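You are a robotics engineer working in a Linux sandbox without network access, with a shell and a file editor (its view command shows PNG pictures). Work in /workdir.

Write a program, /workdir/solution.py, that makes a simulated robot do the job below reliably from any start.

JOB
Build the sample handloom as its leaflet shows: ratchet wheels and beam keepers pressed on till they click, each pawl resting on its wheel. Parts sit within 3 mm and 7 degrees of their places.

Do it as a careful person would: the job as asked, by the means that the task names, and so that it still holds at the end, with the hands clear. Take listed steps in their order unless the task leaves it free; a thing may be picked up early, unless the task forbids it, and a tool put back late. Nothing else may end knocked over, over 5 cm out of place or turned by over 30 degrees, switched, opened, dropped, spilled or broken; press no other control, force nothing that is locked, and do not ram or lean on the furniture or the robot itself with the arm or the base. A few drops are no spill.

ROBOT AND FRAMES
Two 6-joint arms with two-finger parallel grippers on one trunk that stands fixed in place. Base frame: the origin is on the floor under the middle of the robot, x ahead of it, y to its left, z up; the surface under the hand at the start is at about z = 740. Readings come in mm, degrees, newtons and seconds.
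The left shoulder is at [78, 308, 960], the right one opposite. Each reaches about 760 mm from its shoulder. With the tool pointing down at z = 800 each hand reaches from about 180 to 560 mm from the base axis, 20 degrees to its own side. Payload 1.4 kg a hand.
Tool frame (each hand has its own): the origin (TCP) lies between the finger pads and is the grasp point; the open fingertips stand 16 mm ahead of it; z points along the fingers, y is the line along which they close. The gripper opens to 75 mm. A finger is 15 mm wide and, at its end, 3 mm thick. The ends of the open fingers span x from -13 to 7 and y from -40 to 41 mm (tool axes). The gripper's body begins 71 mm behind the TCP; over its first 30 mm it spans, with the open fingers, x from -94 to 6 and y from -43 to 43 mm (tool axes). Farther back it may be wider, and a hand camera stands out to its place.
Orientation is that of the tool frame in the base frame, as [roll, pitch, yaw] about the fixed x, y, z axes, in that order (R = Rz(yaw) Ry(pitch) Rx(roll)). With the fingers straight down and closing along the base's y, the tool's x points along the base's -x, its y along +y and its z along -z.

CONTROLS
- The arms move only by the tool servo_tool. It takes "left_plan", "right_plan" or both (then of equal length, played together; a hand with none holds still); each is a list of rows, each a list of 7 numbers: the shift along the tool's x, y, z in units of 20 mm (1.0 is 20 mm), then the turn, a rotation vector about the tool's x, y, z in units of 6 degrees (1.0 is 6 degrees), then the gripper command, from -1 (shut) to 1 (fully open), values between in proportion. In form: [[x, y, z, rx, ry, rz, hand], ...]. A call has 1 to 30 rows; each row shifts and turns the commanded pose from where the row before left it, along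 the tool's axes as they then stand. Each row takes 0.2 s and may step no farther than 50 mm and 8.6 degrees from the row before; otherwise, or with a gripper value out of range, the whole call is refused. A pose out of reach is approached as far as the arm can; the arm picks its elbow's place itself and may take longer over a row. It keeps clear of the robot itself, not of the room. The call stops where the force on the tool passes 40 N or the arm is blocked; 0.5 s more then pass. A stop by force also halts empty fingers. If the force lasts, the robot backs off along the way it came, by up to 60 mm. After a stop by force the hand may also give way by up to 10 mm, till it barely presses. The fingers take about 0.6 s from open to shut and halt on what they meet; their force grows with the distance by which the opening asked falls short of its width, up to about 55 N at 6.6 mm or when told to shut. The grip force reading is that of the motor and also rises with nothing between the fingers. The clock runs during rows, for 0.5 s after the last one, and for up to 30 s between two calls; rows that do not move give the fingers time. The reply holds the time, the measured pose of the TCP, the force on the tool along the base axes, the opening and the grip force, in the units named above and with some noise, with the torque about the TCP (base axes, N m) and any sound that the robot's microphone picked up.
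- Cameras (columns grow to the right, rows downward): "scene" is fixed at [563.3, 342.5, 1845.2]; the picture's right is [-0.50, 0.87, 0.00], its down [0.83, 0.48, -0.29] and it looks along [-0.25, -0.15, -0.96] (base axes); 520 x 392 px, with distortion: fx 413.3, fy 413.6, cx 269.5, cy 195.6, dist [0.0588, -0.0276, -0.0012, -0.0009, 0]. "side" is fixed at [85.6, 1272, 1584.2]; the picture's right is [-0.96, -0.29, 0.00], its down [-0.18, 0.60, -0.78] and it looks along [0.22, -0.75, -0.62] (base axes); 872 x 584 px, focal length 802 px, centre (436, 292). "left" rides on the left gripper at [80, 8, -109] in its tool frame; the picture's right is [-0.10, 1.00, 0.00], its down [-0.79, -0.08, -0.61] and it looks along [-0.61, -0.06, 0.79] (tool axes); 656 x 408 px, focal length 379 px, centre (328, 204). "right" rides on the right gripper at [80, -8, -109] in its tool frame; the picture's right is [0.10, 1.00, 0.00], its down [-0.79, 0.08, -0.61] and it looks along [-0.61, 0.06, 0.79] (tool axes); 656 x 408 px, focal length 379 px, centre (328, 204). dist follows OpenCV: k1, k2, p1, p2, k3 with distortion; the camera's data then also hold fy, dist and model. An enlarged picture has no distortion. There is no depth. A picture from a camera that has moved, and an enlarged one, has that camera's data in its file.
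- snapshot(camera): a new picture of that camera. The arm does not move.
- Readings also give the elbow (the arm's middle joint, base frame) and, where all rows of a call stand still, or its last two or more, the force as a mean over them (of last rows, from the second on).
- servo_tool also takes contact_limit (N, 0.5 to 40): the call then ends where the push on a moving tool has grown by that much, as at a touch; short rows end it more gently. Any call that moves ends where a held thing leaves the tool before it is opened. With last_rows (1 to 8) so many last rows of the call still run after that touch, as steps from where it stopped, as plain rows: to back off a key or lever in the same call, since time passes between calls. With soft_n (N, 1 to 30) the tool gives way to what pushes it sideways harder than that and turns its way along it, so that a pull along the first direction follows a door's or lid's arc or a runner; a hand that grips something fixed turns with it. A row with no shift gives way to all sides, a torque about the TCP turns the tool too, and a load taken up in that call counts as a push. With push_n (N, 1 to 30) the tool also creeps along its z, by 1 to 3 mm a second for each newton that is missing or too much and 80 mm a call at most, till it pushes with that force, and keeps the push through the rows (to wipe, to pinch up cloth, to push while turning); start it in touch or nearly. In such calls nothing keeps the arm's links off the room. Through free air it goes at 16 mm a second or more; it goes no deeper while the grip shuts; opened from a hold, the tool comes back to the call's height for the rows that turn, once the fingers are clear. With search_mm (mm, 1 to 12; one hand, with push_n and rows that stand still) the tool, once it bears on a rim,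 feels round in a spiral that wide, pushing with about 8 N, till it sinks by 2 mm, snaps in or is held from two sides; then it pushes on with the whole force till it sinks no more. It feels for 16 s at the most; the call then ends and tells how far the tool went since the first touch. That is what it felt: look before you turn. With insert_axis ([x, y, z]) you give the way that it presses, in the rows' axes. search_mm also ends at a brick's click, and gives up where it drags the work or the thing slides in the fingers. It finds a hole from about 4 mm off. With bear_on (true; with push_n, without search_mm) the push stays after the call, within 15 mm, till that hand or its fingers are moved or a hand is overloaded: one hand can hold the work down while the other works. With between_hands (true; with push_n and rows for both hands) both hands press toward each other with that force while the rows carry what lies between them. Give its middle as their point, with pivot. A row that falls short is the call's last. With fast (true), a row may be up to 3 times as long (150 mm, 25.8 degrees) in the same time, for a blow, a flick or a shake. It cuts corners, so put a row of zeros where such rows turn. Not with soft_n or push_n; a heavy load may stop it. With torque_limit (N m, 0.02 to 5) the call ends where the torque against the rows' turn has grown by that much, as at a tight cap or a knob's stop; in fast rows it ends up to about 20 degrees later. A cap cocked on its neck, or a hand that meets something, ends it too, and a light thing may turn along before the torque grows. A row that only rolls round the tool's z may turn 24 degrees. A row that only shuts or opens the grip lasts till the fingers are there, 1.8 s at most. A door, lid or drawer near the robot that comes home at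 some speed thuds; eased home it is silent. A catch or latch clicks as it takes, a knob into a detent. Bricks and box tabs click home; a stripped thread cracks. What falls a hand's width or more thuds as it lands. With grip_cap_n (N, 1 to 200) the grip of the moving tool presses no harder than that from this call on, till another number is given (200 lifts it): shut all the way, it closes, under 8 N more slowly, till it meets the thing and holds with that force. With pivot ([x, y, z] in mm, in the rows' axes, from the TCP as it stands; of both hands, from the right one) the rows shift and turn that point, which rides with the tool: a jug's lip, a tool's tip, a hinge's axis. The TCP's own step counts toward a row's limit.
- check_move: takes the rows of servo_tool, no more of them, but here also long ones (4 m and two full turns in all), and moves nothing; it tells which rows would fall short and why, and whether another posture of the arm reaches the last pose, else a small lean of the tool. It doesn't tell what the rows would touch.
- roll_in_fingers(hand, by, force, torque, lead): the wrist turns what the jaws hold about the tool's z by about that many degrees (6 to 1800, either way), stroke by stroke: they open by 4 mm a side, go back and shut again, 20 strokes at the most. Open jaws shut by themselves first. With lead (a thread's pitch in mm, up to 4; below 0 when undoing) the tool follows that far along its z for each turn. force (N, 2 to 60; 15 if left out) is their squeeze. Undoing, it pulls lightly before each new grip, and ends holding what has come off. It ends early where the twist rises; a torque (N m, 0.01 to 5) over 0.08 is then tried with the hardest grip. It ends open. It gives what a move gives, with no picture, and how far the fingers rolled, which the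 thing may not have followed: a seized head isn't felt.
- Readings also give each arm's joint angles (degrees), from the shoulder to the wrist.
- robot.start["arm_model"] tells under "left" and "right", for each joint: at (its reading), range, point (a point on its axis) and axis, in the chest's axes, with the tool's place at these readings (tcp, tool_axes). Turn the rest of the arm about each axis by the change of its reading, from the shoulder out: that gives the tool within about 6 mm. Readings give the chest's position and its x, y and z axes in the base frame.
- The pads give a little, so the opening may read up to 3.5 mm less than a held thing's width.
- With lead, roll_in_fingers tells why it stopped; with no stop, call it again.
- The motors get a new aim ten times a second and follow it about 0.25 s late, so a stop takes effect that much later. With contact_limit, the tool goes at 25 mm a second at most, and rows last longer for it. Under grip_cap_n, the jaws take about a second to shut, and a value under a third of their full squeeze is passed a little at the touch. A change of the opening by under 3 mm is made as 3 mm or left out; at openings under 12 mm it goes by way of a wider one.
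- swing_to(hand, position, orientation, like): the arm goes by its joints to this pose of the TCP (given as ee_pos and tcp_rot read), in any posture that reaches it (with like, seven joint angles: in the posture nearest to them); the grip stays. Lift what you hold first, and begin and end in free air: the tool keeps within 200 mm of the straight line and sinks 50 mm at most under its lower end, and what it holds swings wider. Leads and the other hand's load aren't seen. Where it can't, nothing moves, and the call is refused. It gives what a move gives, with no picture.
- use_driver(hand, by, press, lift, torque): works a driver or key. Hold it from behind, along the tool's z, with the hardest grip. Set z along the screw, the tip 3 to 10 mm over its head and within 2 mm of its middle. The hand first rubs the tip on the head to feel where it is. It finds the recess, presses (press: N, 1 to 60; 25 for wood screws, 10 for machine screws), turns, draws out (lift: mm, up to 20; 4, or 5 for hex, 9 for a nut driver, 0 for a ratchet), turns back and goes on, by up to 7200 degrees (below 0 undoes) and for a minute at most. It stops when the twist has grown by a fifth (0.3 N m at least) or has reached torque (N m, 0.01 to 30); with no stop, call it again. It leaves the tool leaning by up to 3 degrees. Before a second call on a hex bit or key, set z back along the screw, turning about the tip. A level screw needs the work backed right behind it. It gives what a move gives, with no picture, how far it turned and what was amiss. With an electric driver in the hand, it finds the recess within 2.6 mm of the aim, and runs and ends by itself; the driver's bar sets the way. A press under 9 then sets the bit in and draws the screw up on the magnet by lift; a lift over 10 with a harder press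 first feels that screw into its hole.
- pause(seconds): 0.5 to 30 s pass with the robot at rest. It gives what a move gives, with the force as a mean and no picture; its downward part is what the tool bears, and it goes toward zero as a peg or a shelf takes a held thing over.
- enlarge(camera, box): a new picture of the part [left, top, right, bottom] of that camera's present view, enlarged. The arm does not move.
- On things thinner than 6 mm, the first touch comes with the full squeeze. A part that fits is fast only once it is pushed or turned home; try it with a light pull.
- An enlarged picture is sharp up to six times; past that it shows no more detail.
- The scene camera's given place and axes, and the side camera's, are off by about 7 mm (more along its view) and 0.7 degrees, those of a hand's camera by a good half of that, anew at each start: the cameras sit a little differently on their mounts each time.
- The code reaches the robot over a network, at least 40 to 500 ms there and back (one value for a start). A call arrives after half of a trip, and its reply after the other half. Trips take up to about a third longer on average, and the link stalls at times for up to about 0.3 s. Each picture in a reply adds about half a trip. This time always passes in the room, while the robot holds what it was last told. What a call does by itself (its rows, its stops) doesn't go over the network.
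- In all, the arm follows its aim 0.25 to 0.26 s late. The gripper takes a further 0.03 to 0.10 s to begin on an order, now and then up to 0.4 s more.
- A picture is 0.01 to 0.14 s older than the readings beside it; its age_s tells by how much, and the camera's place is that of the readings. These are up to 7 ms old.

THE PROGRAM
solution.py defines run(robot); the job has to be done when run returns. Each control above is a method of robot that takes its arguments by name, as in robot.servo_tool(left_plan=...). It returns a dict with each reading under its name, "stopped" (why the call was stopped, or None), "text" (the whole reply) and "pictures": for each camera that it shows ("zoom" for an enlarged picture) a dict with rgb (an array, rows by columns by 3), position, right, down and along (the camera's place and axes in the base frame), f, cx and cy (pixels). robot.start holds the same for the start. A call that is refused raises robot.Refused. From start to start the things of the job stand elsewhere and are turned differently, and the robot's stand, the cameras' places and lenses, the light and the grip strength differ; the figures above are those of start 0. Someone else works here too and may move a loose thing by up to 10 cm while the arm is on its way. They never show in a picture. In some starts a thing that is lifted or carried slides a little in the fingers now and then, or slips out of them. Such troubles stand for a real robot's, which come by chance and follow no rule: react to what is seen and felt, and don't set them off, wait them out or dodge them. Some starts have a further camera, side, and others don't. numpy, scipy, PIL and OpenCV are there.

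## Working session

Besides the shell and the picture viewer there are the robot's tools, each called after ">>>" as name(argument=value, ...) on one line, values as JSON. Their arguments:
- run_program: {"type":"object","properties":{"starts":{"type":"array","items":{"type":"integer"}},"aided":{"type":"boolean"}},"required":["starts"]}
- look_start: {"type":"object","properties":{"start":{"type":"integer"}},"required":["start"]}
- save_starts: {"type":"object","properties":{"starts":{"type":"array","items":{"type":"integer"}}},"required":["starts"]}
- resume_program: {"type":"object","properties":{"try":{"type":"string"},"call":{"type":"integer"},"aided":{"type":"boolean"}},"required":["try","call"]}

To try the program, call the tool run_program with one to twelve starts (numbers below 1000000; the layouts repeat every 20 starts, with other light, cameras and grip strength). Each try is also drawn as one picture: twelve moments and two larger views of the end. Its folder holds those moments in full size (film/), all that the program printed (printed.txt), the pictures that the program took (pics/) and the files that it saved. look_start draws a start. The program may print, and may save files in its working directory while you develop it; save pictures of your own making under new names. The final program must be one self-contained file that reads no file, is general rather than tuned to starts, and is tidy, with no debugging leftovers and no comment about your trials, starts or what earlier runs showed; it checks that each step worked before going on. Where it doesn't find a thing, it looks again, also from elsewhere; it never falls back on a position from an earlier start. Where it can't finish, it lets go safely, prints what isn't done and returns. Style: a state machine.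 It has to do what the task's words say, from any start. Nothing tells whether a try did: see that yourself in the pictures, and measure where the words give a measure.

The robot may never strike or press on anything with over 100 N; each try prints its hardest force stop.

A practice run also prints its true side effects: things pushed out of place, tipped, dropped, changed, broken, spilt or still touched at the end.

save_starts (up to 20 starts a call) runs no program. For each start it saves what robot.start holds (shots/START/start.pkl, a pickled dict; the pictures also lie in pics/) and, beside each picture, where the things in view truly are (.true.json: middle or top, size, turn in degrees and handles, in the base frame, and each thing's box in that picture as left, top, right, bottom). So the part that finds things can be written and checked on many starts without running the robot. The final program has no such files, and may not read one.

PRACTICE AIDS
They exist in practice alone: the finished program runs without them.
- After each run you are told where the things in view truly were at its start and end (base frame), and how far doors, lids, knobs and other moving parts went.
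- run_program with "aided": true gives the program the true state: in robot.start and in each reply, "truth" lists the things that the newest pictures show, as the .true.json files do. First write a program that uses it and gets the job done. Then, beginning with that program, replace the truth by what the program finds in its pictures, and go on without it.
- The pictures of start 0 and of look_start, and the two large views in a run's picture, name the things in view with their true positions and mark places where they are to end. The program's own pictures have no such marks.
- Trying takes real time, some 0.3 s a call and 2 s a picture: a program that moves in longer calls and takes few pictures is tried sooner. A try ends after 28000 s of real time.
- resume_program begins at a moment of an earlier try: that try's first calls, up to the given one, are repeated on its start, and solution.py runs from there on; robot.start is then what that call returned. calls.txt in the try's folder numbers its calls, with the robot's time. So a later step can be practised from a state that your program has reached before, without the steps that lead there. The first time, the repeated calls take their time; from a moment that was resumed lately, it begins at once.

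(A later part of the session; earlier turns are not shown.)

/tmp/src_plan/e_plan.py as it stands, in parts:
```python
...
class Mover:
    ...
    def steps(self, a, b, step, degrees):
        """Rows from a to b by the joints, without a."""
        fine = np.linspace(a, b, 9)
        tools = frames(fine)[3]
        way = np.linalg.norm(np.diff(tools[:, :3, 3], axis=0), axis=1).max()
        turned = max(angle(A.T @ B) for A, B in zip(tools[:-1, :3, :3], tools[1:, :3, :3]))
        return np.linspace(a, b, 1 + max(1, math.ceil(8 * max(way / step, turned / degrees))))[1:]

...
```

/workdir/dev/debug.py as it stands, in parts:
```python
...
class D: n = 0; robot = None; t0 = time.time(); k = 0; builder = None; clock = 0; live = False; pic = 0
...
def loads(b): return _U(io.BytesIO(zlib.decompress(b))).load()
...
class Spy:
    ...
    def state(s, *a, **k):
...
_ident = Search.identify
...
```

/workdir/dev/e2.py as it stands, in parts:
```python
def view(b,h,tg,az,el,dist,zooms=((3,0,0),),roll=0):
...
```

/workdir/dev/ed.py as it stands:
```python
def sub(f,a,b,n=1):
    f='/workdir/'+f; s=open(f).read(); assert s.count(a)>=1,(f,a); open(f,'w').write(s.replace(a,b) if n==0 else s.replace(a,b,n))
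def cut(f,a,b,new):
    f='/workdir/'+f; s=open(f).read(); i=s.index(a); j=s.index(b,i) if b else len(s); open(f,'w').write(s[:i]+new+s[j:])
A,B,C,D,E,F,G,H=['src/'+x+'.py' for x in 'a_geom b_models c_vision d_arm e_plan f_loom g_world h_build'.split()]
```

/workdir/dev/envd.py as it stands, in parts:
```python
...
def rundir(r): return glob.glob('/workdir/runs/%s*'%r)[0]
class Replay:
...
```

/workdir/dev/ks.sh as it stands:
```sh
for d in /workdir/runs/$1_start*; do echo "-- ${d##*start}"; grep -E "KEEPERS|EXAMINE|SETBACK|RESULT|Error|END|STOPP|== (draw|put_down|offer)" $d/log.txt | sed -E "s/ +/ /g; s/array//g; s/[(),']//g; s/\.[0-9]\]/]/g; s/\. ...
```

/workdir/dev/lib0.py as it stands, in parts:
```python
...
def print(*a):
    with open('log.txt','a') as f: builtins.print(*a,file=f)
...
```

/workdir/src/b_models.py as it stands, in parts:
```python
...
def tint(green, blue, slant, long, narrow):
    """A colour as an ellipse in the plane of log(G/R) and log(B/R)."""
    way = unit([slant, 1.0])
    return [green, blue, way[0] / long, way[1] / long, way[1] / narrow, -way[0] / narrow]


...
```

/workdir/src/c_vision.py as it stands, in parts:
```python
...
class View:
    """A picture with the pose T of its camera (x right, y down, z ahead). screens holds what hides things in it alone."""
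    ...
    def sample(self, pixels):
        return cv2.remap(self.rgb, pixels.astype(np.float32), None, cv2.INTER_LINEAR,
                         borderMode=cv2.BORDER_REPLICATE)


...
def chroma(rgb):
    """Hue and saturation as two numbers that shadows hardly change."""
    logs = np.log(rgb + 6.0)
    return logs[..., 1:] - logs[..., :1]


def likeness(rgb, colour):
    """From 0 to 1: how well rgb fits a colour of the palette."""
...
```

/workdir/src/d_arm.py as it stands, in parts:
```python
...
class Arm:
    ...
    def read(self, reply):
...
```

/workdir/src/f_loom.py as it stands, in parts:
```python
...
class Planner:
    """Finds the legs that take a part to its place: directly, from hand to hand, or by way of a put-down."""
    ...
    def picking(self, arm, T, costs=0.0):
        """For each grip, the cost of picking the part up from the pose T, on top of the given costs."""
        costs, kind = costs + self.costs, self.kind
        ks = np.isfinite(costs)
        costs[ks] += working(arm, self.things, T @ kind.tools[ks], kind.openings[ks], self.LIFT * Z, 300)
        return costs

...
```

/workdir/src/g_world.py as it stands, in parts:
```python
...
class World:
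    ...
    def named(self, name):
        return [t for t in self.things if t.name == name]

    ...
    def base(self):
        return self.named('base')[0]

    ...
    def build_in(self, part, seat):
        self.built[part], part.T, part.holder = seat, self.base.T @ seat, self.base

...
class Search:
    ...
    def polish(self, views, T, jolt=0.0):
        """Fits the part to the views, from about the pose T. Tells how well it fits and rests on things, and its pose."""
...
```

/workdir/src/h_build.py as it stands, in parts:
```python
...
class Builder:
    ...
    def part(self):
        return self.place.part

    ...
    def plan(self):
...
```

```bash
cd /workdir && cat src/b_models.py && ls runs/045_start3 runs/045_start18 | grep -E "state|ident|z_id" | tr '\n' ' '
```

```text
# ---------------------------------------------------------------- the kit

TABLE = 740.0
ANY, WOOD, TAN, SIDE, BROWN, GREY, RED, YELLOW, WHITE, BLUE, CRIMSON, METAL = range(12)


def tint(green, blue, slant, long, narrow):
    """A colour as an ellipse in the plane of log(G/R) and log(B/R)."""
    way = unit([slant, 1.0])
    return [green, blue, way[0] / long, way[1] / long, way[1] / narrow, -way[0] / narrow]


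PALETTE = np.array([
    [0] * 6, tint(-0.38, -0.88, 0.42, 0.42, 0.10), tint(-0.29, -0.70, 0.42, 0.38, 0.10),
    tint(-0.54, -1.25, 0.28, 0.70, 0.15), tint(-0.24, -0.38, 0.45, 0.36, 0.13),
    tint(-0.04, -0.08, 0.45, 0.30, 0.12), tint(-0.92, -1.35, 0.55, 0.50, 0.18),
    tint(-0.28, -2.10, 0.03, 0.90, 0.20), tint(-0.09, -0.22, 0.50, 0.28, 0.10),
    tint(0.35, 0.85, 0.55, 0.45, 0.14), tint(-1.30, -1.45, 0.70, 0.55, 0.22), [0] * 6])
SHADES = {WHITE: 1, GREY: -1, BROWN: -1}

ORIGIN = (0, 0, 0)


def mirrored(make):
    return [make(s) for s in (-1, 1)]


def base_shape():
    """The origin is the middle of the top; x runs along the grooves."""
    deep = (-14, 0)
    solids = [box((-160, 160), (-105, 105), (-22, -14), WOOD), box((-160, 160), (-53.5, 53.5), deep, WOOD)]
    for s in (-1, 1):
        solids += [box((-160, 160), (s * 91.5, s * 105), deep, WOOD), box((-160, 160), (s * 74.5, s * 78.5), deep, WOOD)]
        solids += mirrored(lambda t: box((t * 145.5, t * 160), (s * 78.5, s * 91.5), deep, WOOD))
        solids += mirrored(lambda t: box((t * 12.5, t * 160), (s * 53.5, s * 74.5), deep, WOOD))
    return Shape(solids)


def comb(xs, half, lows, highs, colour):
    return [box(xs[i:i + 2], (-half, half), zs, colour) for i, zs in enumerate(zip(lows, highs))]


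def side_shape(pinned):
    xs = [-145, -133.6, -122.4, -91.6, -78.4, -60, -46.5, -23.5, 60, 78.4, 91.6, 122.4, 133.6, 145]
    tops = [80, 62, 80, 48.6, 80, 105, 97, 105, 80, 48.6, 80, 62, 80]
    pins = mirrored(lambda s: rod((s * 42, 0, 83.7), Y, (-25.5, -6), 3.8, METAL)) if pinned else []
    return Shape(comb(xs, 6, [0] * 13, tops, SIDE) + pins)


def beam_shape(yarn):
    """x runs from the steel stub to the knob."""
    core = [((-110, -94.8), 4, METAL), ((-94.8, 92.6), 6, WOOD), ((-77.5, 77.5), 15, WOOD), ((92.6, 107.6), 16.9, WOOD)]
    return Shape([rod(ORIGIN, X, *piece) for piece in core + yarn])


def wheel_shape():
    """Its flanks mirror whatever is near, so only the toothed rims of its faces are looked for."""
    rim = [turn(Z, 22.5 * k + a) @ (r, 0, 0) for k in range(16) for a, r in ((-8, 20), (-2.5, 22), (2.5, 22), (8, 20))]
    body = Solid([turn(Z, 22.5 * k) @ (21, 0, z) for k in range(16) for z in (-6.9, 6.9)], METAL, seen=False)
    face = Solid([turn(Z, 45 * k) @ (16, 0, z) for k in range(8) for z in (-7, 7)], GREY, seen=False)
    lines = [(a + z * Z, b + z * Z) for a, b in zip(rim, rim[1:] + rim[:1]) for z in (-7, 7)]
    return Shape([body, face], mirrored(lambda s: ((0, 0, 7 * s), Z, 4.6)), lines, spacing=1.5)


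def pawl_shape():
    """The origin is the middle of the hole; x runs to the tip."""
    shank = Solid([(x, s * y, z) for x, y in ((4, 7.5), (52, 4.8), (54.7, 0)) for s in (-1, 1) for z in (-5, 5)], RED)
    return Shape([rod(ORIGIN, Z, (-5, 5), 9, RED), shank], holes=mirrored(lambda s: ((0, 0, 5 * s), Z, 4.3)), spacing=1.5)


def tray_solids(ys):
    rim = (5.5, 15.5)
    return ([box((-160, 160), ys, (0, 5.5), TAN), box((-160, 160), (ys[0], ys[0] + 5), rim, TAN),
             box((-160, 160), (ys[1] - 5, ys[1]), rim, TAN)]
            + mirrored(lambda s: box((s * 155, s * 160), (ys[0] + 5, ys[1] - 5), rim, TAN)))


def frame_tray_shape():
    solids = tray_solids((-250.5, 35.5))
    for s in (-1, 1):
        solids += [box((s * 37, s * 53), ys, (5.5, 23), TAN)
                   for ys in ((-197, -191.5), (-180.5, -149.5), (-138.5, -107.5), (-96.5, -50.5), (-37.5, -6.5), (6.5, 20))]
        solids += [box((s * 105.5, s * 139), (-229, -191), (5.5, 27), TAN)]
    return Shape(solids, spacing=3)


def fittings_tray_shape():
    solids = tray_solids((-128, 148)) + [box((-125, 125), (-111.3, -85), (5.5, 26.5), TAN)]
    for ys in ((28, 41.5), (54.5, 105.5), (118.5, 131)):
        solids += mirrored(lambda s: box((s * 81, s * 89), ys, (5.5, 37.5), TAN))
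    return Shape(solids, spacing=3)


SHAPES = {
    'table': Shape([box((-200, 1200), (-900, 1200), (-30, 0), ANY, seen=False)]),
    'leaflet': Shape([Solid([(x, y, z) for x, z in ((0, 0), (150, 258), (190, 0)) for y in (-210, 210)], WHITE)],
                     spacing=6, berth=12),
    'base': base_shape(),
    'frame tray': frame_tray_shape(),
    'fittings tray': fittings_tray_shape(),
    'plain side': side_shape(False),
    'pinned side': side_shape(True),
    'rail': Shape(comb([-103, -92, -78, 78, 92, 103], 5, [0, 18, 0, 18, 0], [44] * 5, WOOD)),
    'post': Shape([box((-12, 12), (-10, 10), (0, 40), WOOD), box((-12, 12), (-10, 2), (40, 110), WOOD)]
                  + mirrored(lambda s: box((s * 5.6, s * 12), (2, 10), (40, 110), WOOD))),
    'heddle': Shape([box((-61.5, 61.5), (-5, 5), zs, BROWN) for zs in ((0, 12.5), (77.3, 90))]
                    + mirrored(lambda s: box((s * 52, s * 61.5), (-5, 5), (12.5, 77.3), BROWN))
                    + [box((-55, 55), (-1, 1), (5, 85), METAL, seen=False)]),
    'cloth beam': beam_shape([((-60, 60), 17, WHITE)]),
    'warp beam': beam_shape([((24 * k - 60, 24 * k - 36), 20, (BLUE, CRIMSON)[k % 2]) for k in range(5)]),
    'shuttle': Shape([box((-100, 100), (-10.8, 10.8), (-5, 5), WOOD),
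                      Solid([(s * x, t * y, u * z) for x, y, z in ((53.5, 10.8, 6.5), (50.5, 13.5, 6.5), (50.5, 10.8, 9.5))
                             for s in (-1, 1) for t in (-1, 1) for u in (-1, 1)], YELLOW, soft=True)]),
    'wheel': wheel_shape(),
    'pawl': pawl_shape(),
    'keeper': Shape([box((-15, 15), (-7.5, 7.5), (0, 12), BROWN), box((-6, 6), (-6, 6), (-17, 0), BROWN)], spacing=1.0),
}

# The heights at which parts can rest on the things that hold them.
FLOORS = {'base': 0.0, 'frame tray': 5.5, 'fittings tray': 5.5}

# Where the parts are packed, in the frame of their tray.
PACKING = {
    'frame tray': [('plain side', flat(0, 0, 9)), ('pinned side', flat(0, -44, 9)), ('rail', flat(0, -102, 9)),
                   ('rail', flat(0, -144, 9)), ('heddle', flat(0, -186, 9)),
                   ('post', flat(-122, -210, 9, 90)), ('post', flat(122, -210, 9, 90))],
    'fittings tray': [('cloth beam', flat(0, 112, 32)), ('warp beam', flat(0, 48, 32)), ('shuttle', flat(0, 0, 15.5))]
    + [('wheel', flat(x, -50, 13)) for x in (-115, -45)] + [('pawl', flat(x, -50, 11)) for x in (8, 86)]
    + [('keeper', flat(x, -98, 27)) for x in (-105, -35, 35, 105)],
}


ident0052.pk ident0073.pk ident0094.pk state0000_rise.pk state0004_survey.pk state0008_calibrate.pk state0026_lay_out.pk state0027_plan.pk state0027_spot.pk state0031_recover.pk state0035_search.pk state0052_plan.pk state0052_recover.pk state0056_search.pk state0073_plan.pk state0073_recover.pk state0077_search.pk state0094_plan.pk z_id0052.jpg z_id0073.jpg z_id0094.jpg ident0052.pk ident0068.pk ident0084.pk state0000_rise.pk state0004_survey.pk state0008_calibrate.pk state0032_lay_out.pk state0033_plan.pk state0033_spot.pk state0036_recover.pk state0040_search.pk state0052_plan.pk state0052_recover.pk state0056_search.pk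 state0068_plan.pk state0068_recover.pk state0072_search.pk state0084_plan.pk z_id0052.jpg z_id0068.jpg z_id0084.jpg 
```

```bash
cd /workdir && python3 - <<'E'
import cv2,glob,numpy as np
ims=[]
for s in (3,18,15,7):
    fs=sorted(glob.glob('runs/045_start%d/z_id*.jpg'%s))[:2]
    for f in fs:
        im=cv2.imread(f); im=cv2.resize(im,(800,int(im.shape[0]*800/im.shape[1]))); im=cv2.copyMakeBorder(im,0,max(0,200-im.shape[0]),0,0,0)[:200]
        cv2.putText(im,f[13:],(5,15),0,.5,(255,255,255),1); ims.append(im)
    while len(ims)%2: ims.append(ims[-1]*0)
cv2.imwrite('v/a.png',np.vstack([np.hstack(ims[i:i+2]) for i in range(0,len(ims),2)]))
E
```

```text
(no output)
```

View /workdir/v/a.png

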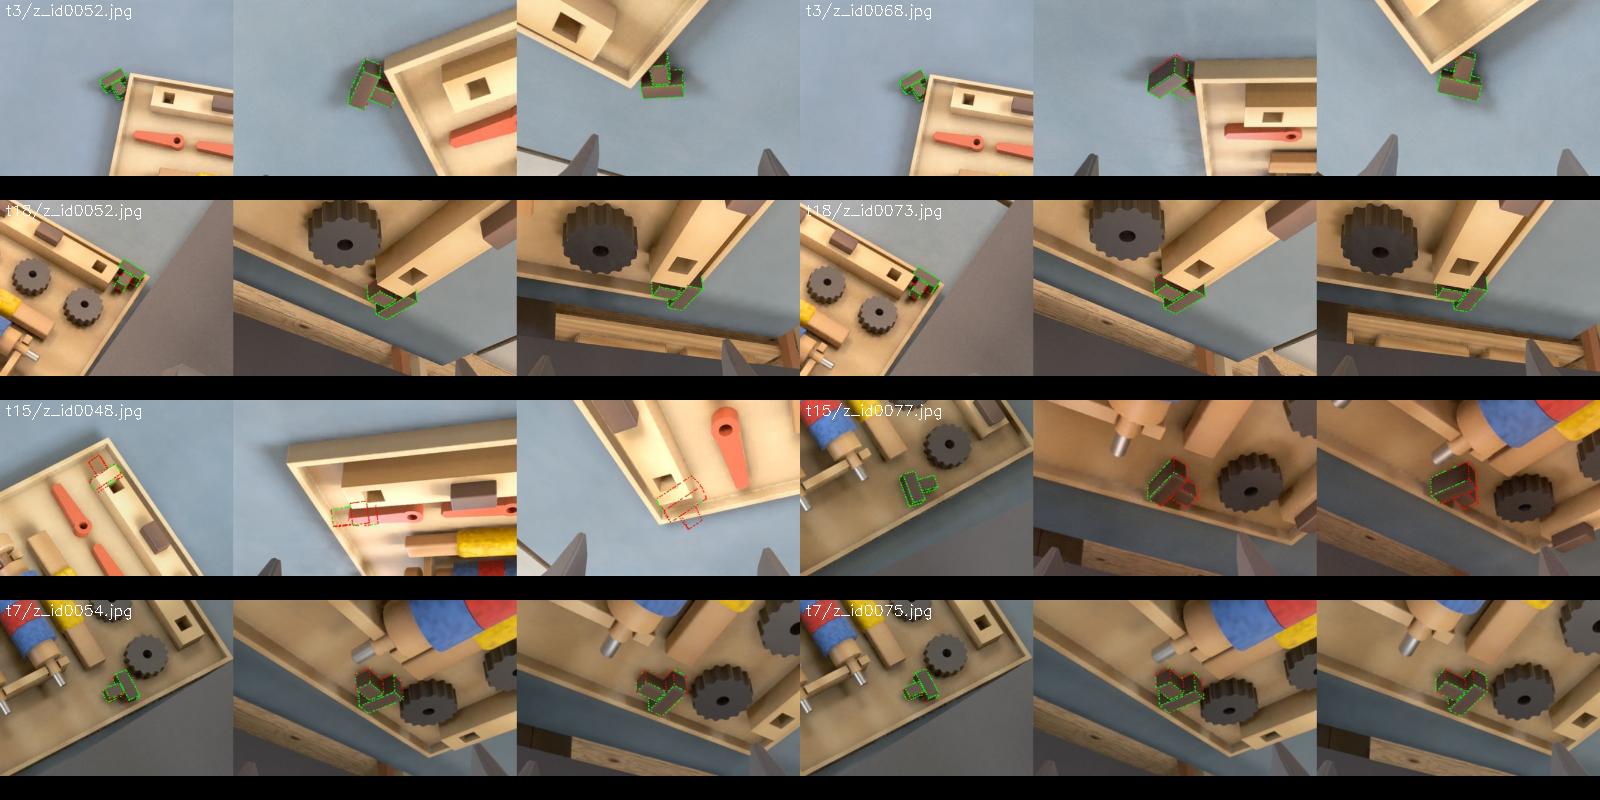

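```bash
cd /workdir && for s in 7 15; do grep -E "EXAMINE|SETBACK|ident|== |PLAN" runs/045_start$s/log.txt | sed -E "s/ +/ /g; s/array//g; s/[(),']//g" | cut -c1-150 | head -32 | tail -27; echo; done
```

```text
28 PLAN pinned side 0.1 [left place]
28 PLAN post 2.9 [left place]
28 PLAN post 0.9 [left place]
28 PLAN rail 0.0 [left place]
28 PLAN rail 1.7 [left place]
28 PLAN cloth beam 8.0 [right pass left place]
28 PLAN warp beam 8.2 [right pass left place]
28 PLAN wheel 8.0 [right pass left place]
28 PLAN wheel 8.0 [right pass left place]
28 PLAN keeper 6.0 [left place]
28 PLAN keeper 4.0 [left place]
28 PLAN keeper 2.4 [right place]
28 PLAN keeper 7.7 [right put down]
28 PLAN pawl 7.6 [right pass left place]
28 PLAN pawl 7.3 [right pass left place]
28 PLAN heddle 0.1 [left place]
28 PLAN shuttle 1.1 [left place]
28 PLAN plain side 0.2 [left place]
28 PLAN pinned side 0.1 [left place]
28 PLAN post 0.9 [left place]
28 PLAN post 7.1 [left put down]
28 PLAN rail 0.0 [left place]
28 PLAN rail 1.7 [left place]
28 PLAN cloth beam 0.6 [left place]
28 PLAN warp beam 0.6 [left place]
28 PLAN wheel 8.0 [right pass left place]
28 PLAN wheel 8.0 [right pass left place]

28 PLAN pinned side 0.1 [left place]
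28 PLAN post 2.8 [left place]
28 PLAN post 0.9 [left place]
28 PLAN rail 0.0 [left place]
28 PLAN rail 1.7 [left place]
28 PLAN cloth beam 7.6 [right pass left place]
28 PLAN warp beam 8.1 [right pass left place]
28 PLAN wheel 8.2 [right pass left place]
28 PLAN wheel 8.0 [right pass left place]
28 PLAN keeper 7.8 [right put down]
28 PLAN keeper 2.6 [left place]
28 PLAN keeper 2.4 [right place]
28 PLAN keeper 7.8 [right put down]
28 PLAN pawl 7.9 [right pass left place]
28 PLAN pawl 7.8 [right pass left place]
28 PLAN heddle 0.1 [left place]
28 PLAN shuttle 1.1 [left place]
28 PLAN plain side 0.4 [left place]
28 PLAN pinned side 0.1 [left place]
28 PLAN post 0.9 [left place]
28 PLAN post 7.1 [left put down]
28 PLAN rail 0.0 [left place]
28 PLAN rail 1.7 [left place]
28 PLAN cloth beam 0.6 [left place]
28 PLAN warp beam 0.6 [left place]
28 PLAN wheel 8.1 [right pass left place]
28 PLAN wheel 8.0 [right pass left place]
```

```bash
cd /workdir && cat src/c_vision.py
```

```text
# ---------------------------------------------------------------- seeing

class Thing:
    """A shape with a pose in the base frame; holder is the tray or base that it rests on."""

    def __init__(self, name, shape, T, holder=None):
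        self.name, self.shape, self.T, self.holder = name, shape, T, holder


class View:
    """A picture with the pose T of its camera (x right, y down, z ahead). screens holds what hides things in it alone."""

    def __init__(self, picture, T):
        self.T, self.f, self.screens = T, picture['f'], []
        self.centre = np.array([picture['cx'], picture['cy']]) - 0.5
        self.rgb = cv2.GaussianBlur(picture['rgb'].astype(np.float32), (0, 0), 0.7)
        self.size = np.array(self.rgb.shape[1::-1])

    @property
    def eye(self):
        return self.T[:3, 3]

    def project(self, points):
        local = (np.asarray(points, float) - self.eye) @ self.T[:3, :3]
        return self.centre + self.f * local[..., :2] / np.maximum(local[..., 2:], 1.0), local[..., 2]

    def rays(self, pixels):
        flat_part = (np.asarray(pixels, float) - self.centre) / self.f
        return np.concatenate([flat_part, np.ones_like(flat_part[..., :1])], -1) @ self.T[:3, :3].T

    def on_level(self, pixels, z):
        rays = self.rays(pixels)
        return self.eye + rays * (z - self.eye[2]) / rays[..., 2:]

    def shows(self, pixels, border=3):
        return ((pixels > border) & (pixels < self.size - 1 - border)).all(-1)

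    def sample(self, pixels):
        return cv2.remap(self.rgb, pixels.astype(np.float32), None, cv2.INTER_LINEAR,
                         borderMode=cv2.BORDER_REPLICATE)


def cast(eye, rays, things, grow=lambda thing: 0.0):
    """For each ray: where it first meets one of the things, and the colour there."""
    nearest, colours = np.full(len(rays), np.inf), np.zeros(len(rays), int)
    ways = unit(rays)
    for thing in things:
        R = thing.T[:3, :3]
        local_eye = (eye - thing.T[:3, 3]) @ R
        to_middle = R @ (thing.shape.middle - local_eye)
        near = np.flatnonzero(to_middle @ to_middle - (ways @ to_middle) ** 2 < (thing.shape.reach + 3) ** 2)
        if len(near):
            at, solid = thing.shape.hit(local_eye, rays[near] @ R, grow(thing))
            closer = (at < nearest[near]) & (at > 0)
            nearest[near[closer]] = at[closer]
            colours[near[closer]] = np.array([s.colour for s in thing.shape.solids])[solid[closer]]
    return nearest, colours


def chroma(rgb):
    """Hue and saturation as two numbers that shadows hardly change."""
    logs = np.log(rgb + 6.0)
    return logs[..., 1:] - logs[..., :1]


def likeness(rgb, colour):
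    """From 0 to 1: how well rgb fits a colour of the palette."""
    model = PALETTE[colour]
    off = chroma(rgb) - model[..., :2]
    first = (off * model[..., 2:4]).sum(-1)
    second = (off * model[..., 4:6]).sum(-1)
    return np.exp(-0.5 * (first ** 2 + second ** 2))


def vote(rgb, colour):
    """The likeness of each pixel of a picture to a colour; a pale or a dark one must stand out as such, too."""
    light = np.log((rgb.mean(2) + 5) / (np.median(rgb.mean(2)) + 5))
    return likeness(rgb, colour) * (np.clip(4 * SHADES[colour] * light - 0.6, 0, 1) if colour in SHADES else 1)


class Freedom:
    """An uncertain motion of some things and views; each column of basis is one sigma of it."""

    def __init__(self, members, pivot, shift, tilt, axes=np.eye(3)):
        self.members, self.pivot = list(members), np.array(pivot, float)
        sigmas = np.r_[np.broadcast_to(shift, 3), np.radians(np.broadcast_to(tilt, 3))]
        self.basis = (np.kron(np.eye(2), axes) * sigmas)[:, sigmas > 0]

    def move(self, amounts):
        motion = twist(self.basis @ amounts, self.pivot)
        for member in self.members:
            member.T = motion @ member.T

    def speeds(self, points):
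        """How each point moves with each column: points by 3 by columns."""
        arms = (points - self.pivot)[:, None, :]
        return (self.basis[:3].T + np.cross(self.basis[3:].T, arms)).transpose(0, 2, 1)


class Marks:
    """Points on the edges of one thing that a view shows, and the edges found across them."""

    PEAKS = 6

    def __init__(self, view, thing, scene, most):
        self.view, self.thing, self.scene = view, thing, scene + view.screens
        points, tangents = thing.shape.outline(apply(inv(thing.T), view.eye))
        points, tangents = apply(thing.T, points), tangents @ thing.T[:3, :3].T
        pixels, depth = view.project(points)
        ahead = view.project(points + 0.1 * tangents)[0] - pixels
        pace = np.linalg.norm(ahead, axis=1) * 10 * thing.shape.spacing
        keep = np.flatnonzero((depth > 40) & view.shows(pixels) & (pace > 0.25 * thing.shape.spacing * view.f / depth))
        keep = keep[(keep * 0.618034) % 1 < pace[keep] / 4]
        keep = keep[(keep * 0.414214) % 1 < 3 * most / max(len(keep), 1)]
        first = cast(view.eye, points[keep] - view.eye, self.scene, lambda t: -0.1 if t is thing else t.shape.fringe)[0]
        keep = keep[first > 1 - 1.0 / depth[keep]]
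        keep = keep[(keep * 0.732051) % 1 < most / max(len(keep), 1)]
        self.points, self.pixels, self.depth = points[keep], pixels[keep], depth[keep]
        self.tangent = unit(ahead[keep]) if len(keep) else ahead[keep]
        self.normal = self.tangent[:, ::-1] * [-1, 1]
        self.noise = np.hypot(0.6, 0.2 * view.f / self.depth)

    def pull(self):
        """Pixels across the edge for each mm that a point moves."""
        back = -(self.normal * (self.pixels - self.view.centre)).sum(1, keepdims=True)
        return np.hstack([self.normal * self.view.f, back]) / self.depth[:, None] @ self.view.T[:3, :3].T

    def slopes(self, freedoms):
        pull, columns = self.pull(), []
        for freedom in freedoms:
            sign = (self.thing in freedom.members) - (self.view in freedom.members)
            columns.append(sign * np.einsum('ni,nik->nk', pull, freedom.speeds(self.points)))
        return np.hstack(columns)

    def search(self, reach):
        """Finds the likeliest edges up to so many pixels to either side of each point."""
        view, reach = self.view, reach.astype(int)[:, None] + 4
        steps = np.arange(-reach.max(), reach.max() + 1)
        line = self.pixels[:, None] + steps[:, None] * self.normal[:, None]
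        rgb = sum(view.sample(line + k * self.tangent[:, None]) for k in (-3, -1, 1, 3)) / 4
        change = np.linalg.norm(rgb[:, 2:] - rgb[:, :-2], axis=2)
        strength = (change / (rgb[:, 1:-1].mean(2) + 30))[:, 2:-2]
        left, middle, right = change[:, 1:-3], change[:, 2:-2], change[:, 3:-1]
        weight = strength ** 2 / (strength ** 2 + 0.07 ** 2) * (0.7 + 0.3 * np.minimum(strength / 0.4, 1))
        weight *= (middle > left) & (middle >= right) & view.shows(line[:, 3:-3]) & (np.abs(steps[3:-3]) < reach - 2)
        self.sides = [cast(view.eye, view.rays(self.pixels + k * self.normal), self.scene)[1] for k in (-2.5, 2.5)]
        for colours, beside in zip(self.sides, (rgb[:, :-6], rgb[:, 6:])):
            weight *= 0.12 + 0.88 * likeness(beside, colours[:, None])
        offset = steps[3:-3] + 0.5 * (left - right) / np.minimum(left - 2 * middle + right, -1e-3)
        best = np.argsort(-weight * (1.3 - np.abs(steps[3:-3]) / reach), axis=1)[:, :self.PEAKS]
        self.offsets, self.weights = (np.take_along_axis(a, best, 1) for a in (offset, weight))


class Fit:
    """Moves the freedoms till the things' edges lie on the edges in the views.

    scene holds everything that may hide an edge; support tells afterwards, for each thing, the share
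    of its edge points that found an edge, and count how many of them were in view."""

    ALIKE = 5.0

    def __init__(self, views, things, scene, freedoms, starts=48, most=260):
        self.freedoms = freedoms
        self.cuts = np.cumsum([0] + [f.basis.shape[1] for f in freedoms])
        self.amounts, self.spread = np.zeros(self.cuts[-1]), np.eye(self.cuts[-1])
        self.support, self.count, self.score = dict.fromkeys(things, 0.0), dict.fromkeys(things, 0), 0.0
        for scale, tries in ((1.0, starts), (0.25, starts // 4), (0.0, 0)):
            self.marks = [m for m in (Marks(v, t, scene, most) for v in views for t in things) if len(m.points)]
            if self.marks:
                self.settle(scale, tries + 1)

    def settle(self, scale, tries):
        slopes = [m.slopes(self.freedoms) for m in self.marks]
        for marks, J in zip(self.marks, slopes):
            doubt = np.linalg.norm(J, axis=1)
            marks.search(np.clip(3 * scale * np.maximum(doubt, np.percentile(doubt, 85)) + 4 * marks.noise.mean(), 5, 110))
        J = np.vstack(slopes)
        offsets, weights, noise = (np.concatenate([getattr(m, a) for m in self.marks]).astype(np.float32)
                                   for a in ('offsets', 'weights', 'noise'))
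        doubt = scale * np.linalg.norm(J, axis=1)

        def match(steps, width):
            miss = offsets - (steps @ J.T).astype(np.float32)[:, :, None]
            near = weights * np.exp(-0.5 * np.minimum((miss / width[:, None].astype(np.float32)) ** 2, 50))
            total = near.sum(2)
            merit = np.log1p(near.max(2) / 0.15).sum(1) / self.ALIKE - 0.5 * ((self.amounts + steps) ** 2).sum(1)
            return (near * miss).sum(2) / (total + 1e-9), total / (total + 0.15), merit

        steps = np.random.default_rng(0).normal(size=(8 * tries, J.shape[1])) * scale
        steps = steps[np.argsort(-match(steps, noise + 0.3 * doubt)[2])[:tries]]
        steps[0] = 0
        for stage, share in enumerate((0.35, 0.25, 0.18, 0.12, 0.08, 0.05, 0.03, 0.015, 0, 0, 0)):
            width = 1.3 * noise + share * doubt
            miss, trust, merit = match(steps, width)
            if stage in (4, 7):
                best = np.argsort(-merit)[:max(1, len(steps) // 2)]
                steps, miss, trust = steps[best], miss[best], trust[best]
            weighted = (trust / (self.ALIKE * (0.7 * width) ** 2))[:, None, :] * J.T
            firm = weighted @ J + np.eye(J.shape[1])
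            steps = steps + np.linalg.solve(firm, weighted @ miss[:, :, None] - (self.amounts + steps)[:, :, None])[..., 0]
        miss, trust, merit = match(steps, 1.3 * noise)
        best = merit.argmax()
        self.amounts, self.spread, self.score = self.amounts + steps[best], np.linalg.inv(firm[best]), merit[best]
        for freedom, amounts in zip(self.freedoms, np.split(steps[best], self.cuts[1:-1])):
            freedom.move(amounts)
        cuts = np.cumsum([len(m.points) for m in self.marks])[:-1]
        for marks, misses, trusts in zip(self.marks, np.split(miss[best], cuts), np.split(trust[best], cuts)):
            marks.miss, marks.trust = misses, trusts
        for thing in self.support:
            found = np.concatenate([m.trust > 0.55 for m in self.marks if m.thing is thing] + [[]])
            self.support[thing], self.count[thing] = found.sum() / max(len(found), 1), len(found)

    def share(self, things):
        """The support of some things together."""
        return sum(self.support[t] * self.count[t] for t in things) / max(sum(self.count[t] for t in things), 1)

    def doubt(self, thing, other, point):
        """Covariance of where a point of thing lies against other."""
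        speeds = np.hstack([((thing in f.members) - (other in f.members)) * f.speeds(np.array([point]))[0]
                            for f in self.freedoms])
        return speeds @ self.spread @ speeds.T


def stencil(group, T, eye, level, cell, half):
    """The colours of a group of shapes at the pose T, as the eye sees them against a level, round T."""
    labels = np.zeros((2 * half + 1, 2 * half + 1), np.uint8)
    solids = [(apply(T @ local, s.corners), s.colour) for shape, local in group for s in shape.solids]
    for corners, colour in sorted(solids, key=lambda s: s[0][:, 2].max()):
        cells = ((eye + (corners - eye) * (level - eye[2]) / (corners[:, 2:] - eye[2]) - T[:3, 3])[:, :2] / cell + half)
        cv2.fillConvexPoly(labels, cv2.convexHull((cells * 8).astype(np.int32)), int(colour), shift=3)
    return labels


def hunt(view, group, screens, centre, span, cell, yaws, count):
    """Scores and poses of the likeliest places, by its colours, of a group of shapes that stands level.

    It is sought up to span from centre in x and y, wherever the screens don't hide the view."""
    corners = np.vstack([apply(local, shape.corners) for shape, local in group])
    half = int(1.25 * np.linalg.norm(corners, axis=1).max() / cell) + 4
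    level = centre[2] + corners[:, 2].mean()
    steps = [cell * np.arange(-n, n + 1) for n in (np.array(span) / cell).astype(int) + half]
    points = np.stack(np.broadcast_arrays(centre[0] + steps[0], centre[1] + steps[1][:, None], level), -1)
    pixels, depth = view.project(points)
    seen = view.shows(pixels) & (depth > 40)
    seen[seen] = cast(view.eye, points[seen] - view.eye, screens, lambda t: max(t.shape.fringe, 0))[0] > 1
    rgb = view.sample(pixels)
    colours = {s.colour for shape, _ in group for s in shape.solids} - {ANY, METAL}
    votes = {c: ((vote(rgb, c) - 0.4) * seen).astype(np.float32) for c in colours}
    found = []
    for yaw in yaws:
        labels = stencil(group, flat(*centre, yaw), view.eye, level, cell, half)
        rim = cv2.dilate(labels, np.ones((3, 3), np.uint8), iterations=3) * (labels == 0)
        score, total = 0.0, 0.0
        for colour in colours:
            for sign, cells in ((1, labels == colour), (-2, rim == colour)):
                if cells.any():
                    kernel = cells.astype(np.float32) * np.float32(sign / math.sqrt(cells.sum()))
                    score, total = score + cv2.matchTemplate(votes[colour], kernel, cv2.TM_CCORR), total + np.abs(kernel).sum()
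        peaks = np.argwhere(score >= cv2.dilate(score, np.ones((7, 7), np.uint8)))
        for i, j in peaks[np.argsort(-score[tuple(peaks.T)])[:count]]:
            found.append((2 * score[i, j] / total, flat(*points[i + half, j + half, :2], centre[2], yaw)))
    best = []
    for score, T in sorted(found, key=lambda f: -f[0]):
        if len(best) < count and all(apart(T, other)[0] > 6 * cell or apart(T, other)[1] > 40 for _, other in best):
            best.append((score, T))
    return best


class Clues:
    """What a view shows that the known things don't account for, as maps on a grid of cell pixels:
    one for the edges of each direction, and one for each colour."""

    WAYS, UNSEEN = 12, 0.25

    def __init__(self, view, known, shape, centre, span):
        """The shape will be sought up to span mm from centre."""
        self.view, self.shape, self.centre = view, shape, centre
        self.pixel, depth = view.project(centre)
        self.scale = view.f / depth
        self.cell = cell = max(2, round(self.scale * shape.reach / 45))
        x, y = (cv2.Sobel(view.rgb, cv2.CV_32F, k, 1 - k, scale=0.25) for k in (1, 0))
        cosine, sine = (x * x - y * y).sum(2), 2 * (x * y).sum(2)
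        sharp = np.clip((np.hypot(cosine, sine) ** 0.5 / (view.rgb.mean(2) + 30) - 0.06) / 0.1, 0, 1)
        ways = np.arctan2(sine, cosine)
        for marks in (Marks(view, thing, known, 9999) for thing in known):
            for ends in (marks.pixels[:, None] + marks.tangent[:, None] * [[-3], [3]]).round().astype(np.int32):
                cv2.line(sharp, *ends.tolist(), self.UNSEEN / 2, 5)
        near = np.ones((2 * cell + 1, 2 * cell + 1), np.uint8)
        maps = [cv2.dilate(sharp * np.clip(4 * np.cos(ways - 2 * math.pi * k / self.WAYS) - 2.6, 0, 1), near)[::cell, ::cell]
                for k in range(self.WAYS)]
        maps += [vote(view.rgb[::cell, ::cell], colour) for colour in range(len(PALETTE))]
        pixels = np.dstack(np.meshgrid(*[np.arange(0, n, cell) for n in view.size]))
        screens = [t for t in known + view.screens if t.name not in FLOORS and t.name != 'table']
        hidden = np.isfinite(cast(view.eye, view.rays(pixels.reshape(-1, 2)), screens, lambda t: t.shape.fringe)[0])
        maps = np.where(hidden.reshape(pixels.shape[:2]), self.UNSEEN, maps).astype(np.float32)
        self.span, extent = (int(size * self.scale / cell) + 1 for size in (span, 2 * shape.reach))
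        self.edge = self.span + extent + int(np.abs(self.pixel - np.clip(self.pixel, 0, view.size)).max() / cell) + 2
        self.maps = np.pad(maps, [(0, 0), (self.edge,) * 2, (self.edge,) * 2])

    def pattern(self, T):
        """The maps and the cells in which the shape shows at the pose T, each with its weight."""
        view, shape, eye = self.view, self.shape, apply(inv(T), self.view.eye)
        points, tangents = shape.outline(eye)
        rng = np.random.default_rng(0)
        some = rng.permutation(len(points))[:150]
        some = some[shape.hit(eye, points[some] - eye, -0.1)[0] > 0.997]
        rims = view.project(apply(T, points[some]))[0]
        dx, dy = (view.project(apply(T, points[some] + tangents[some]))[0] - rims).T
        ways = (np.arctan2(dx, -dy) * self.WAYS / math.pi).round().astype(int) % self.WAYS
        inner = rng.uniform(shape.low, shape.high, (60, 3))
        at, solids = shape.hit(eye, inner - eye, -1.0)
        colours = np.array([s.colour for s in shape.solids])[solids]
        keep = np.isfinite(at) & (colours != METAL)
        cells = np.vstack([rims, view.project(apply(T, inner[keep]))[0]]) / self.cell
        weights = np.r_[np.full(len(ways), 0.65 / max(len(ways), 1)), np.full(keep.sum(), 0.35 / max(keep.sum(), 1))]
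        return np.r_[ways, self.WAYS + colours[keep]], cells.round().astype(int), weights.astype(np.float32)

    def cells(self, points):
        """Where some points lie in a chart."""
        shifts = (self.view.project(points)[0] - self.pixel) / self.cell
        return tuple((shifts.round().astype(int).clip(-self.span, self.span) + self.span).T[::-1])

    def chart(self, R):
        """How well the shape shows, turned by R, with its middle in each cell round the centre."""
        ks, cells, weights = self.pattern(pose(self.centre - R @ self.shape.middle, R))
        size = 2 * self.span + 1
        return sum(weight * self.maps[k, i:i + size, j:j + size]
                   for k, (j, i), weight in zip(ks, cells + self.edge - self.span, weights))

    def ray(self, chart):
        """The ray through the best cell of a chart."""
        shift = np.array(np.unravel_index(chart.argmax(), chart.shape)[::-1]) - self.span
        return unit(self.view.rays(self.pixel + shift * self.cell))
```

```bash
cd /workdir && for s in 7 15; do grep -E "EXAMINE|SETBACK|ident " runs/045_start$s/log.txt | sed -E "s/ +/ /g; s/array//g; s/[(),']//g" | cut -c1-130 | head -14; echo; done
cat > dev/idt.py <<'E'
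exec(open('/workdir/dev/envd.py').read())
def ident(f):
    D.robot=Replay(f.split('/')[-2]); s,pack,guess,truth=loads(open(f,'rb').read()); views=[]
    for d,png in pack:
        v=View.__new__(View); v.__dict__.update(d); v.rgb=cv2.imdecode(png,1).astype(np.float32); views.append(v)
    return s,views,guess
E
cat > dev/t.py <<'E'
exec(open('/workdir/dev/idt.py').read())
D.quiet=True
for f in ['runs/045_start15/ident0077.pk','runs/045_start7/ident0054.pk']:
    s,views,guess=ident(f)
    sc,T=_ident(s,views,guess); s.polish(views,T); print(sc)
    for m in D.fit.marks:
        bad=m.trust<=.55
        out=[]
        for k,side in zip((-3,3),m.sides):
            rgb=m.view.sample((m.pixels+k*m.normal)[None])[0]
            for c in set(side[bad]):
                sel=bad&(side==c)
                out.append((int(c),int(sel.sum()),np.median(rgb[sel],0).round(),np.median(chroma(rgb[sel]),0).round(2).tolist(),round(float(np.median(likeness(rgb[sel],c))),2)))
        print(len(bad),bad.sum(),out)
E
python3 dev/t.py
```

```text
33 SETBACK the keeper is not where it was
54 ident 31s [92 108 98 142 87 140]
54 EXAMINE 0.70 from [209.8 -84.  753. ] to [209.5 -84.4 751.9] up [-0.04 -1.0 -0.0]
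54 SETBACK there is no way to bring the keeper to its place
75 ident 11s [94 107 98 141 104 140]
75 EXAMINE 0.67 from [209.  -84.4 753. ] to [209.6 -84.3 752.1] up [0.03 1.0 0.01]
75 SETBACK there is no way to bring the keeper to its place
96 ident 20s [101 117 96 139 92 140]
96 EXAMINE 0.54 from [207.6 -96.2 753. ] to [209.5 -84.3 752.3] up [0.03 1.0 -0.0]
109 ident 20s [100 117 92 143 100 143]
109 EXAMINE 0.54 from [203.6 -73.9 762.5] to [209.3 -83.6 754. ] up [-0.01 -1.0 -0.01]
129 EXAMINE 0.00 from [200.7 487.3 806. ] to [200.7 487.3 806. ] up [0.0 0.0 1.0]
136 ident 7s [32 88 16 140 18 140]
136 EXAMINE 0.21 from [280.6 70.4 763.4] to [278.6 67.4 764.3] up [0.76 -0.22 0.61]

32 SETBACK the keeper is not where it was
48 ident 25s [31 103 31 115 22 140]
48 EXAMINE 0.22 from [ 469.6 -174.  766.7] to [ 483.3 -159.2 775.6] up [0.53 0.85 -0.03]
77 ident 17s [109 110 48 140 42 139]
77 EXAMINE 0.52 from [222.8 -89.1 753. ] to [224.  -89.4 753.5] up [-0.0 1.0 -0.05]
86 ident 13s [69 135 29 139 13 138]
86 EXAMINE 0.03 from [180.9 896.3 757. ] to [180.2 896.9 758.1] up [-0.1 0.14 0.99]
94 ident 18s [8 35 6 111 52 114]
94 EXAMINE 0.14 from [362.1 -12.1 758.8] to [347.9 8.5 749.9] up [0.64 0.74 -0.23]
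96 EXAMINE 0.00 from [227.4 494.2 821. ] to [227.4 494.2 821. ] up [0.0 0.0 1.0]
130 EXAMINE 0.00 from [131.2 9.2 757. ] to [131.2 9.2 757. ] up [0.0 0.0 1.0]
131 EXAMINE 0.00 from [109.6 1.4 753.3] to [109.6 1.4 753.3] up [0.88 0.0 0.47]
138 ident 7s [19 100 35 91 43 139]
138 EXAMINE 0.28 from [362.8 459.2 772.5] to [352.  444.2 758.7] up [-0.0 -0.66 0.76]

0.5217886178861788
115 2 [(2, 1, array([67., 50., 32.], dtype=float32), [-0.25999999046325684, -0.6499999761581421], 0.99), (4, 1, array([37., 26., 18.], dtype=float32), [-0.28999999165534973, -0.5799999833106995], 0.82), (2, 1, array([72., 58., 40.], dtype=float32), [-0.20999999344348907, -0.5199999809265137], 0.87), (4, 1, array([63., 51., 42.], dtype=float32), [-0.1899999976158142, -0.3700000047683716], 0.95)]
142 95 [(2, 46, array([80., 49., 23.], dtype=float32), [-0.46000000834465027, -1.059999942779541], 0.57), (4, 49, array([44., 24., 13.], dtype=float32), [-0.5199999809265137, -0.9800000190734863], 0.18), (2, 19, array([73., 48., 28.], dtype=float32), [-0.4099999964237213, -1.0], 0.7), (4, 76, array([56., 33., 17.], dtype=float32), [-0.47999998927116394, -1.0099999904632568], 0.16)]
140 94 [(2, 43, array([83., 51., 26.], dtype=float32), [-0.44999998807907104, -1.0499999523162842], 0.59), (4, 51, array([44., 25., 15.], dtype=float32), [-0.49000000953674316, -0.9300000071525574], 0.23), (2, 17, array([70., 44., 23.], dtype=float32), [-0.41999998688697815, -1.0], 0.68), (4, 77, array([58., 34., 21.], dtype=float32), [-0.47999998927116394, -0.9700000286102295], 0.21)]
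0.7022261391826609
108 16 [(2, 7, array([41., 32., 23.], dtype=float32), [-0.2199999988079071, -0.6299999952316284], 0.92), (4, 9, array([34., 22., 12.], dtype=float32), [-0.3100000023841858, -0.6499999761581421], 0.7), (2, 3, array([66., 52., 36.], dtype=float32), [-0.23000000417232513, -0.5400000214576721], 0.91), (4, 13, array([32., 20.,  7.], dtype=float32), [-0.3100000023841858, -0.7900000214576721], 0.36)]
142 44 [(2, 15, array([76., 58., 35.], dtype=float32), [-0.27000001072883606, -0.699999988079071], 0.95), (11, 4, array([12.,  8.,  3.], dtype=float32), [-0.33000001311302185, -0.7099999785423279], 1.0), (4, 25, array([45., 32., 18.], dtype=float32), [-0.3100000023841858, -0.6899999976158142], 0.57), (2, 12, array([91., 68., 44.], dtype=float32), [-0.25999999046325684, -0.6499999761581421], 0.97), (4, 32, array([34., 23., 15.], dtype=float32), [-0.3100000023841858, -0.6700000166893005], 0.61)]
140 53 [(2, 21, array([74., 56., 33.], dtype=float32), [-0.27000001072883606, -0.699999988079071], 0.96), (4, 32, array([44., 30., 19.], dtype=float32), [-0.3199999928474426, -0.7099999785423279], 0.53), (2, 12, array([82., 61., 40.], dtype=float32), [-0.27000001072883606, -0.6700000166893005], 0.97), (4, 41, array([40., 27., 16.], dtype=float32), [-0.3199999928474426, -0.7099999785423279], 0.53)]
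```

```bash
cd /workdir && cp -r src src_old7 && python3 - <<'E'
exec(open('dev/ed.py').read())
sub(B,"tint(-0.24, -0.38, 0.45, 0.36, 0.13)","tint(-0.29, -0.52, 0.45, 0.55, 0.14)")
E
cat > dev/kp.py <<'E'
exec(open('/workdir/dev/idt.py').read())
D.quiet=True
def late(b):
    w=b.world
    for p in b.places:
        if p.kind=='keeper': break
        p.part=next(t for t in w.named(p.kind) if t not in w.built); w.build_in(p.part,p.home); p.done=True
def keeperstate(st):
    d=rundir('045_start%d'%st); fs=sorted(glob.glob(d+'/state*_plan.pk'))
    if st==15:
        b=state('045_start15',int(fs[0][-12:-8])); s,views,guess=ident(d+'/ident0077.pk'); sc,b.part.T=_ident(s,views,guess); print(sc)
    else: b=loads(open(fs[1],'rb').read())[0]
    late(b); return b
E
cat > dev/t.py <<'E'
exec(open('/workdir/dev/kp.py').read())
D.robot=Replay('045_start3')
for st in (3,7,15,18,8,13,16,11):
    b=keeperstate(st); w=b.world; part=b.part
    print(st,part.T[:3,3],'Z',part.T[:3,2].round(2).tolist(),'X',part.T[:3,0].round(2).tolist())
    for pl in b.steps[3][2:]:
        t0=time.time(); P=Planner(w.arms,w.things,part,pl,w.base.T); c,legs=P.plan()
        print('    picks',[int(np.isfinite(P.picking(a,part.T)).sum()) for a in w.arms],'%.1fs'%(time.time()-t0))
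E
python3 dev/t.py 2>&1 | paste -sd' ' | sed -E 's/ +/ /g; s/ ([0-9]+ \[ ?[0-9]{3}\.)/\n\1/g; s/PLAN keeper//g; s/[(),]//g' | tr -d "'"
```

```text
3 [ 514.5 -195. 746.4] Z [0.58 -0.82 -0.0] X [-0.82 -0.58 0.0]  inf [] picks [0 4] 2.0s  inf [] picks [0 4] 1.6s  inf [] picks [0 4] 1.2s  inf [] picks [0 4] 1.6s
7 [209.5 -84.4 751.9] Z [-0.14 -0.99 -0.0] X [-0.99 0.14 -0.04]  inf [] picks [0 0] 0.3s  inf [] picks [0 0] 0.4s  inf [] picks [0 0] 0.2s  inf [] picks [0 0] 0.3s 0.6827766445001163
15 [224.2 -89.7 752.2] Z [0.15 0.99 0.0] X [-0.99 0.15 -0.0]  inf [] picks [0 0] 0.4s  inf [] picks [0 0] 0.4s  inf [] picks [0 0] 0.3s  inf [] picks [0 0] 0.4s
18 [ 194.2 -149.5 758. ] Z [0.0 -1.0 -0.01] X [-1.0 -0.0 -0.01]  inf [] picks [0 0] 0.5s  inf [] picks [0 0] 0.4s  inf [] picks [0 0] 0.5s  inf [] picks [0 0] 0.5s
8 [ 567.6 -243.4 745.9] Z [-1.0 0.05 0.01] X [-0.05 -1.0 0.0]  8.9 [right pass left place] picks [0 14] 1.7s  8.9 [right pass left place] picks [0 14] 1.4s  8.9 [right pass left place] picks [0 14] 1.2s  8.9 [right pass left place] picks [0 14] 1.3s
13 [ 555.7 -273.6 761.9] Z [0.41 -0.29 0.87] X [0.7 -0.51 -0.5]  2.9 [right place] picks [0 22] 0.3s  1.7 [right place] picks [0 22] 0.3s  9.3 [right put down] picks [0 22] 2.3s  1.6 [right place] picks [0 22] 0.3s
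16 [348.1 -60.1 751.3] Z [-0.51 -0.86 -0.0] X [-0.86 0.51 -0.01]  8.4 [right pass left place] picks [26 22] 1.5s  9.0 [right pass left place] picks [26 22] 2.0s  8.4 [right pass left place] picks [26 22] 0.9s  9.0 [right pass left place] picks [26 22] 2.1s
11 [ 623.4 -231.6 760.8] Z [-0.03 0.01 1.0] X [-0.05 1.0 -0.01]  9.0 [right put down] picks [0 8] 2.2s  9.0 [right put down] picks [0 8] 2.5s  9.0 [right put down] picks [0 8] 1.8s  8.9 [right put down] picks [0 8] 2.0s
```

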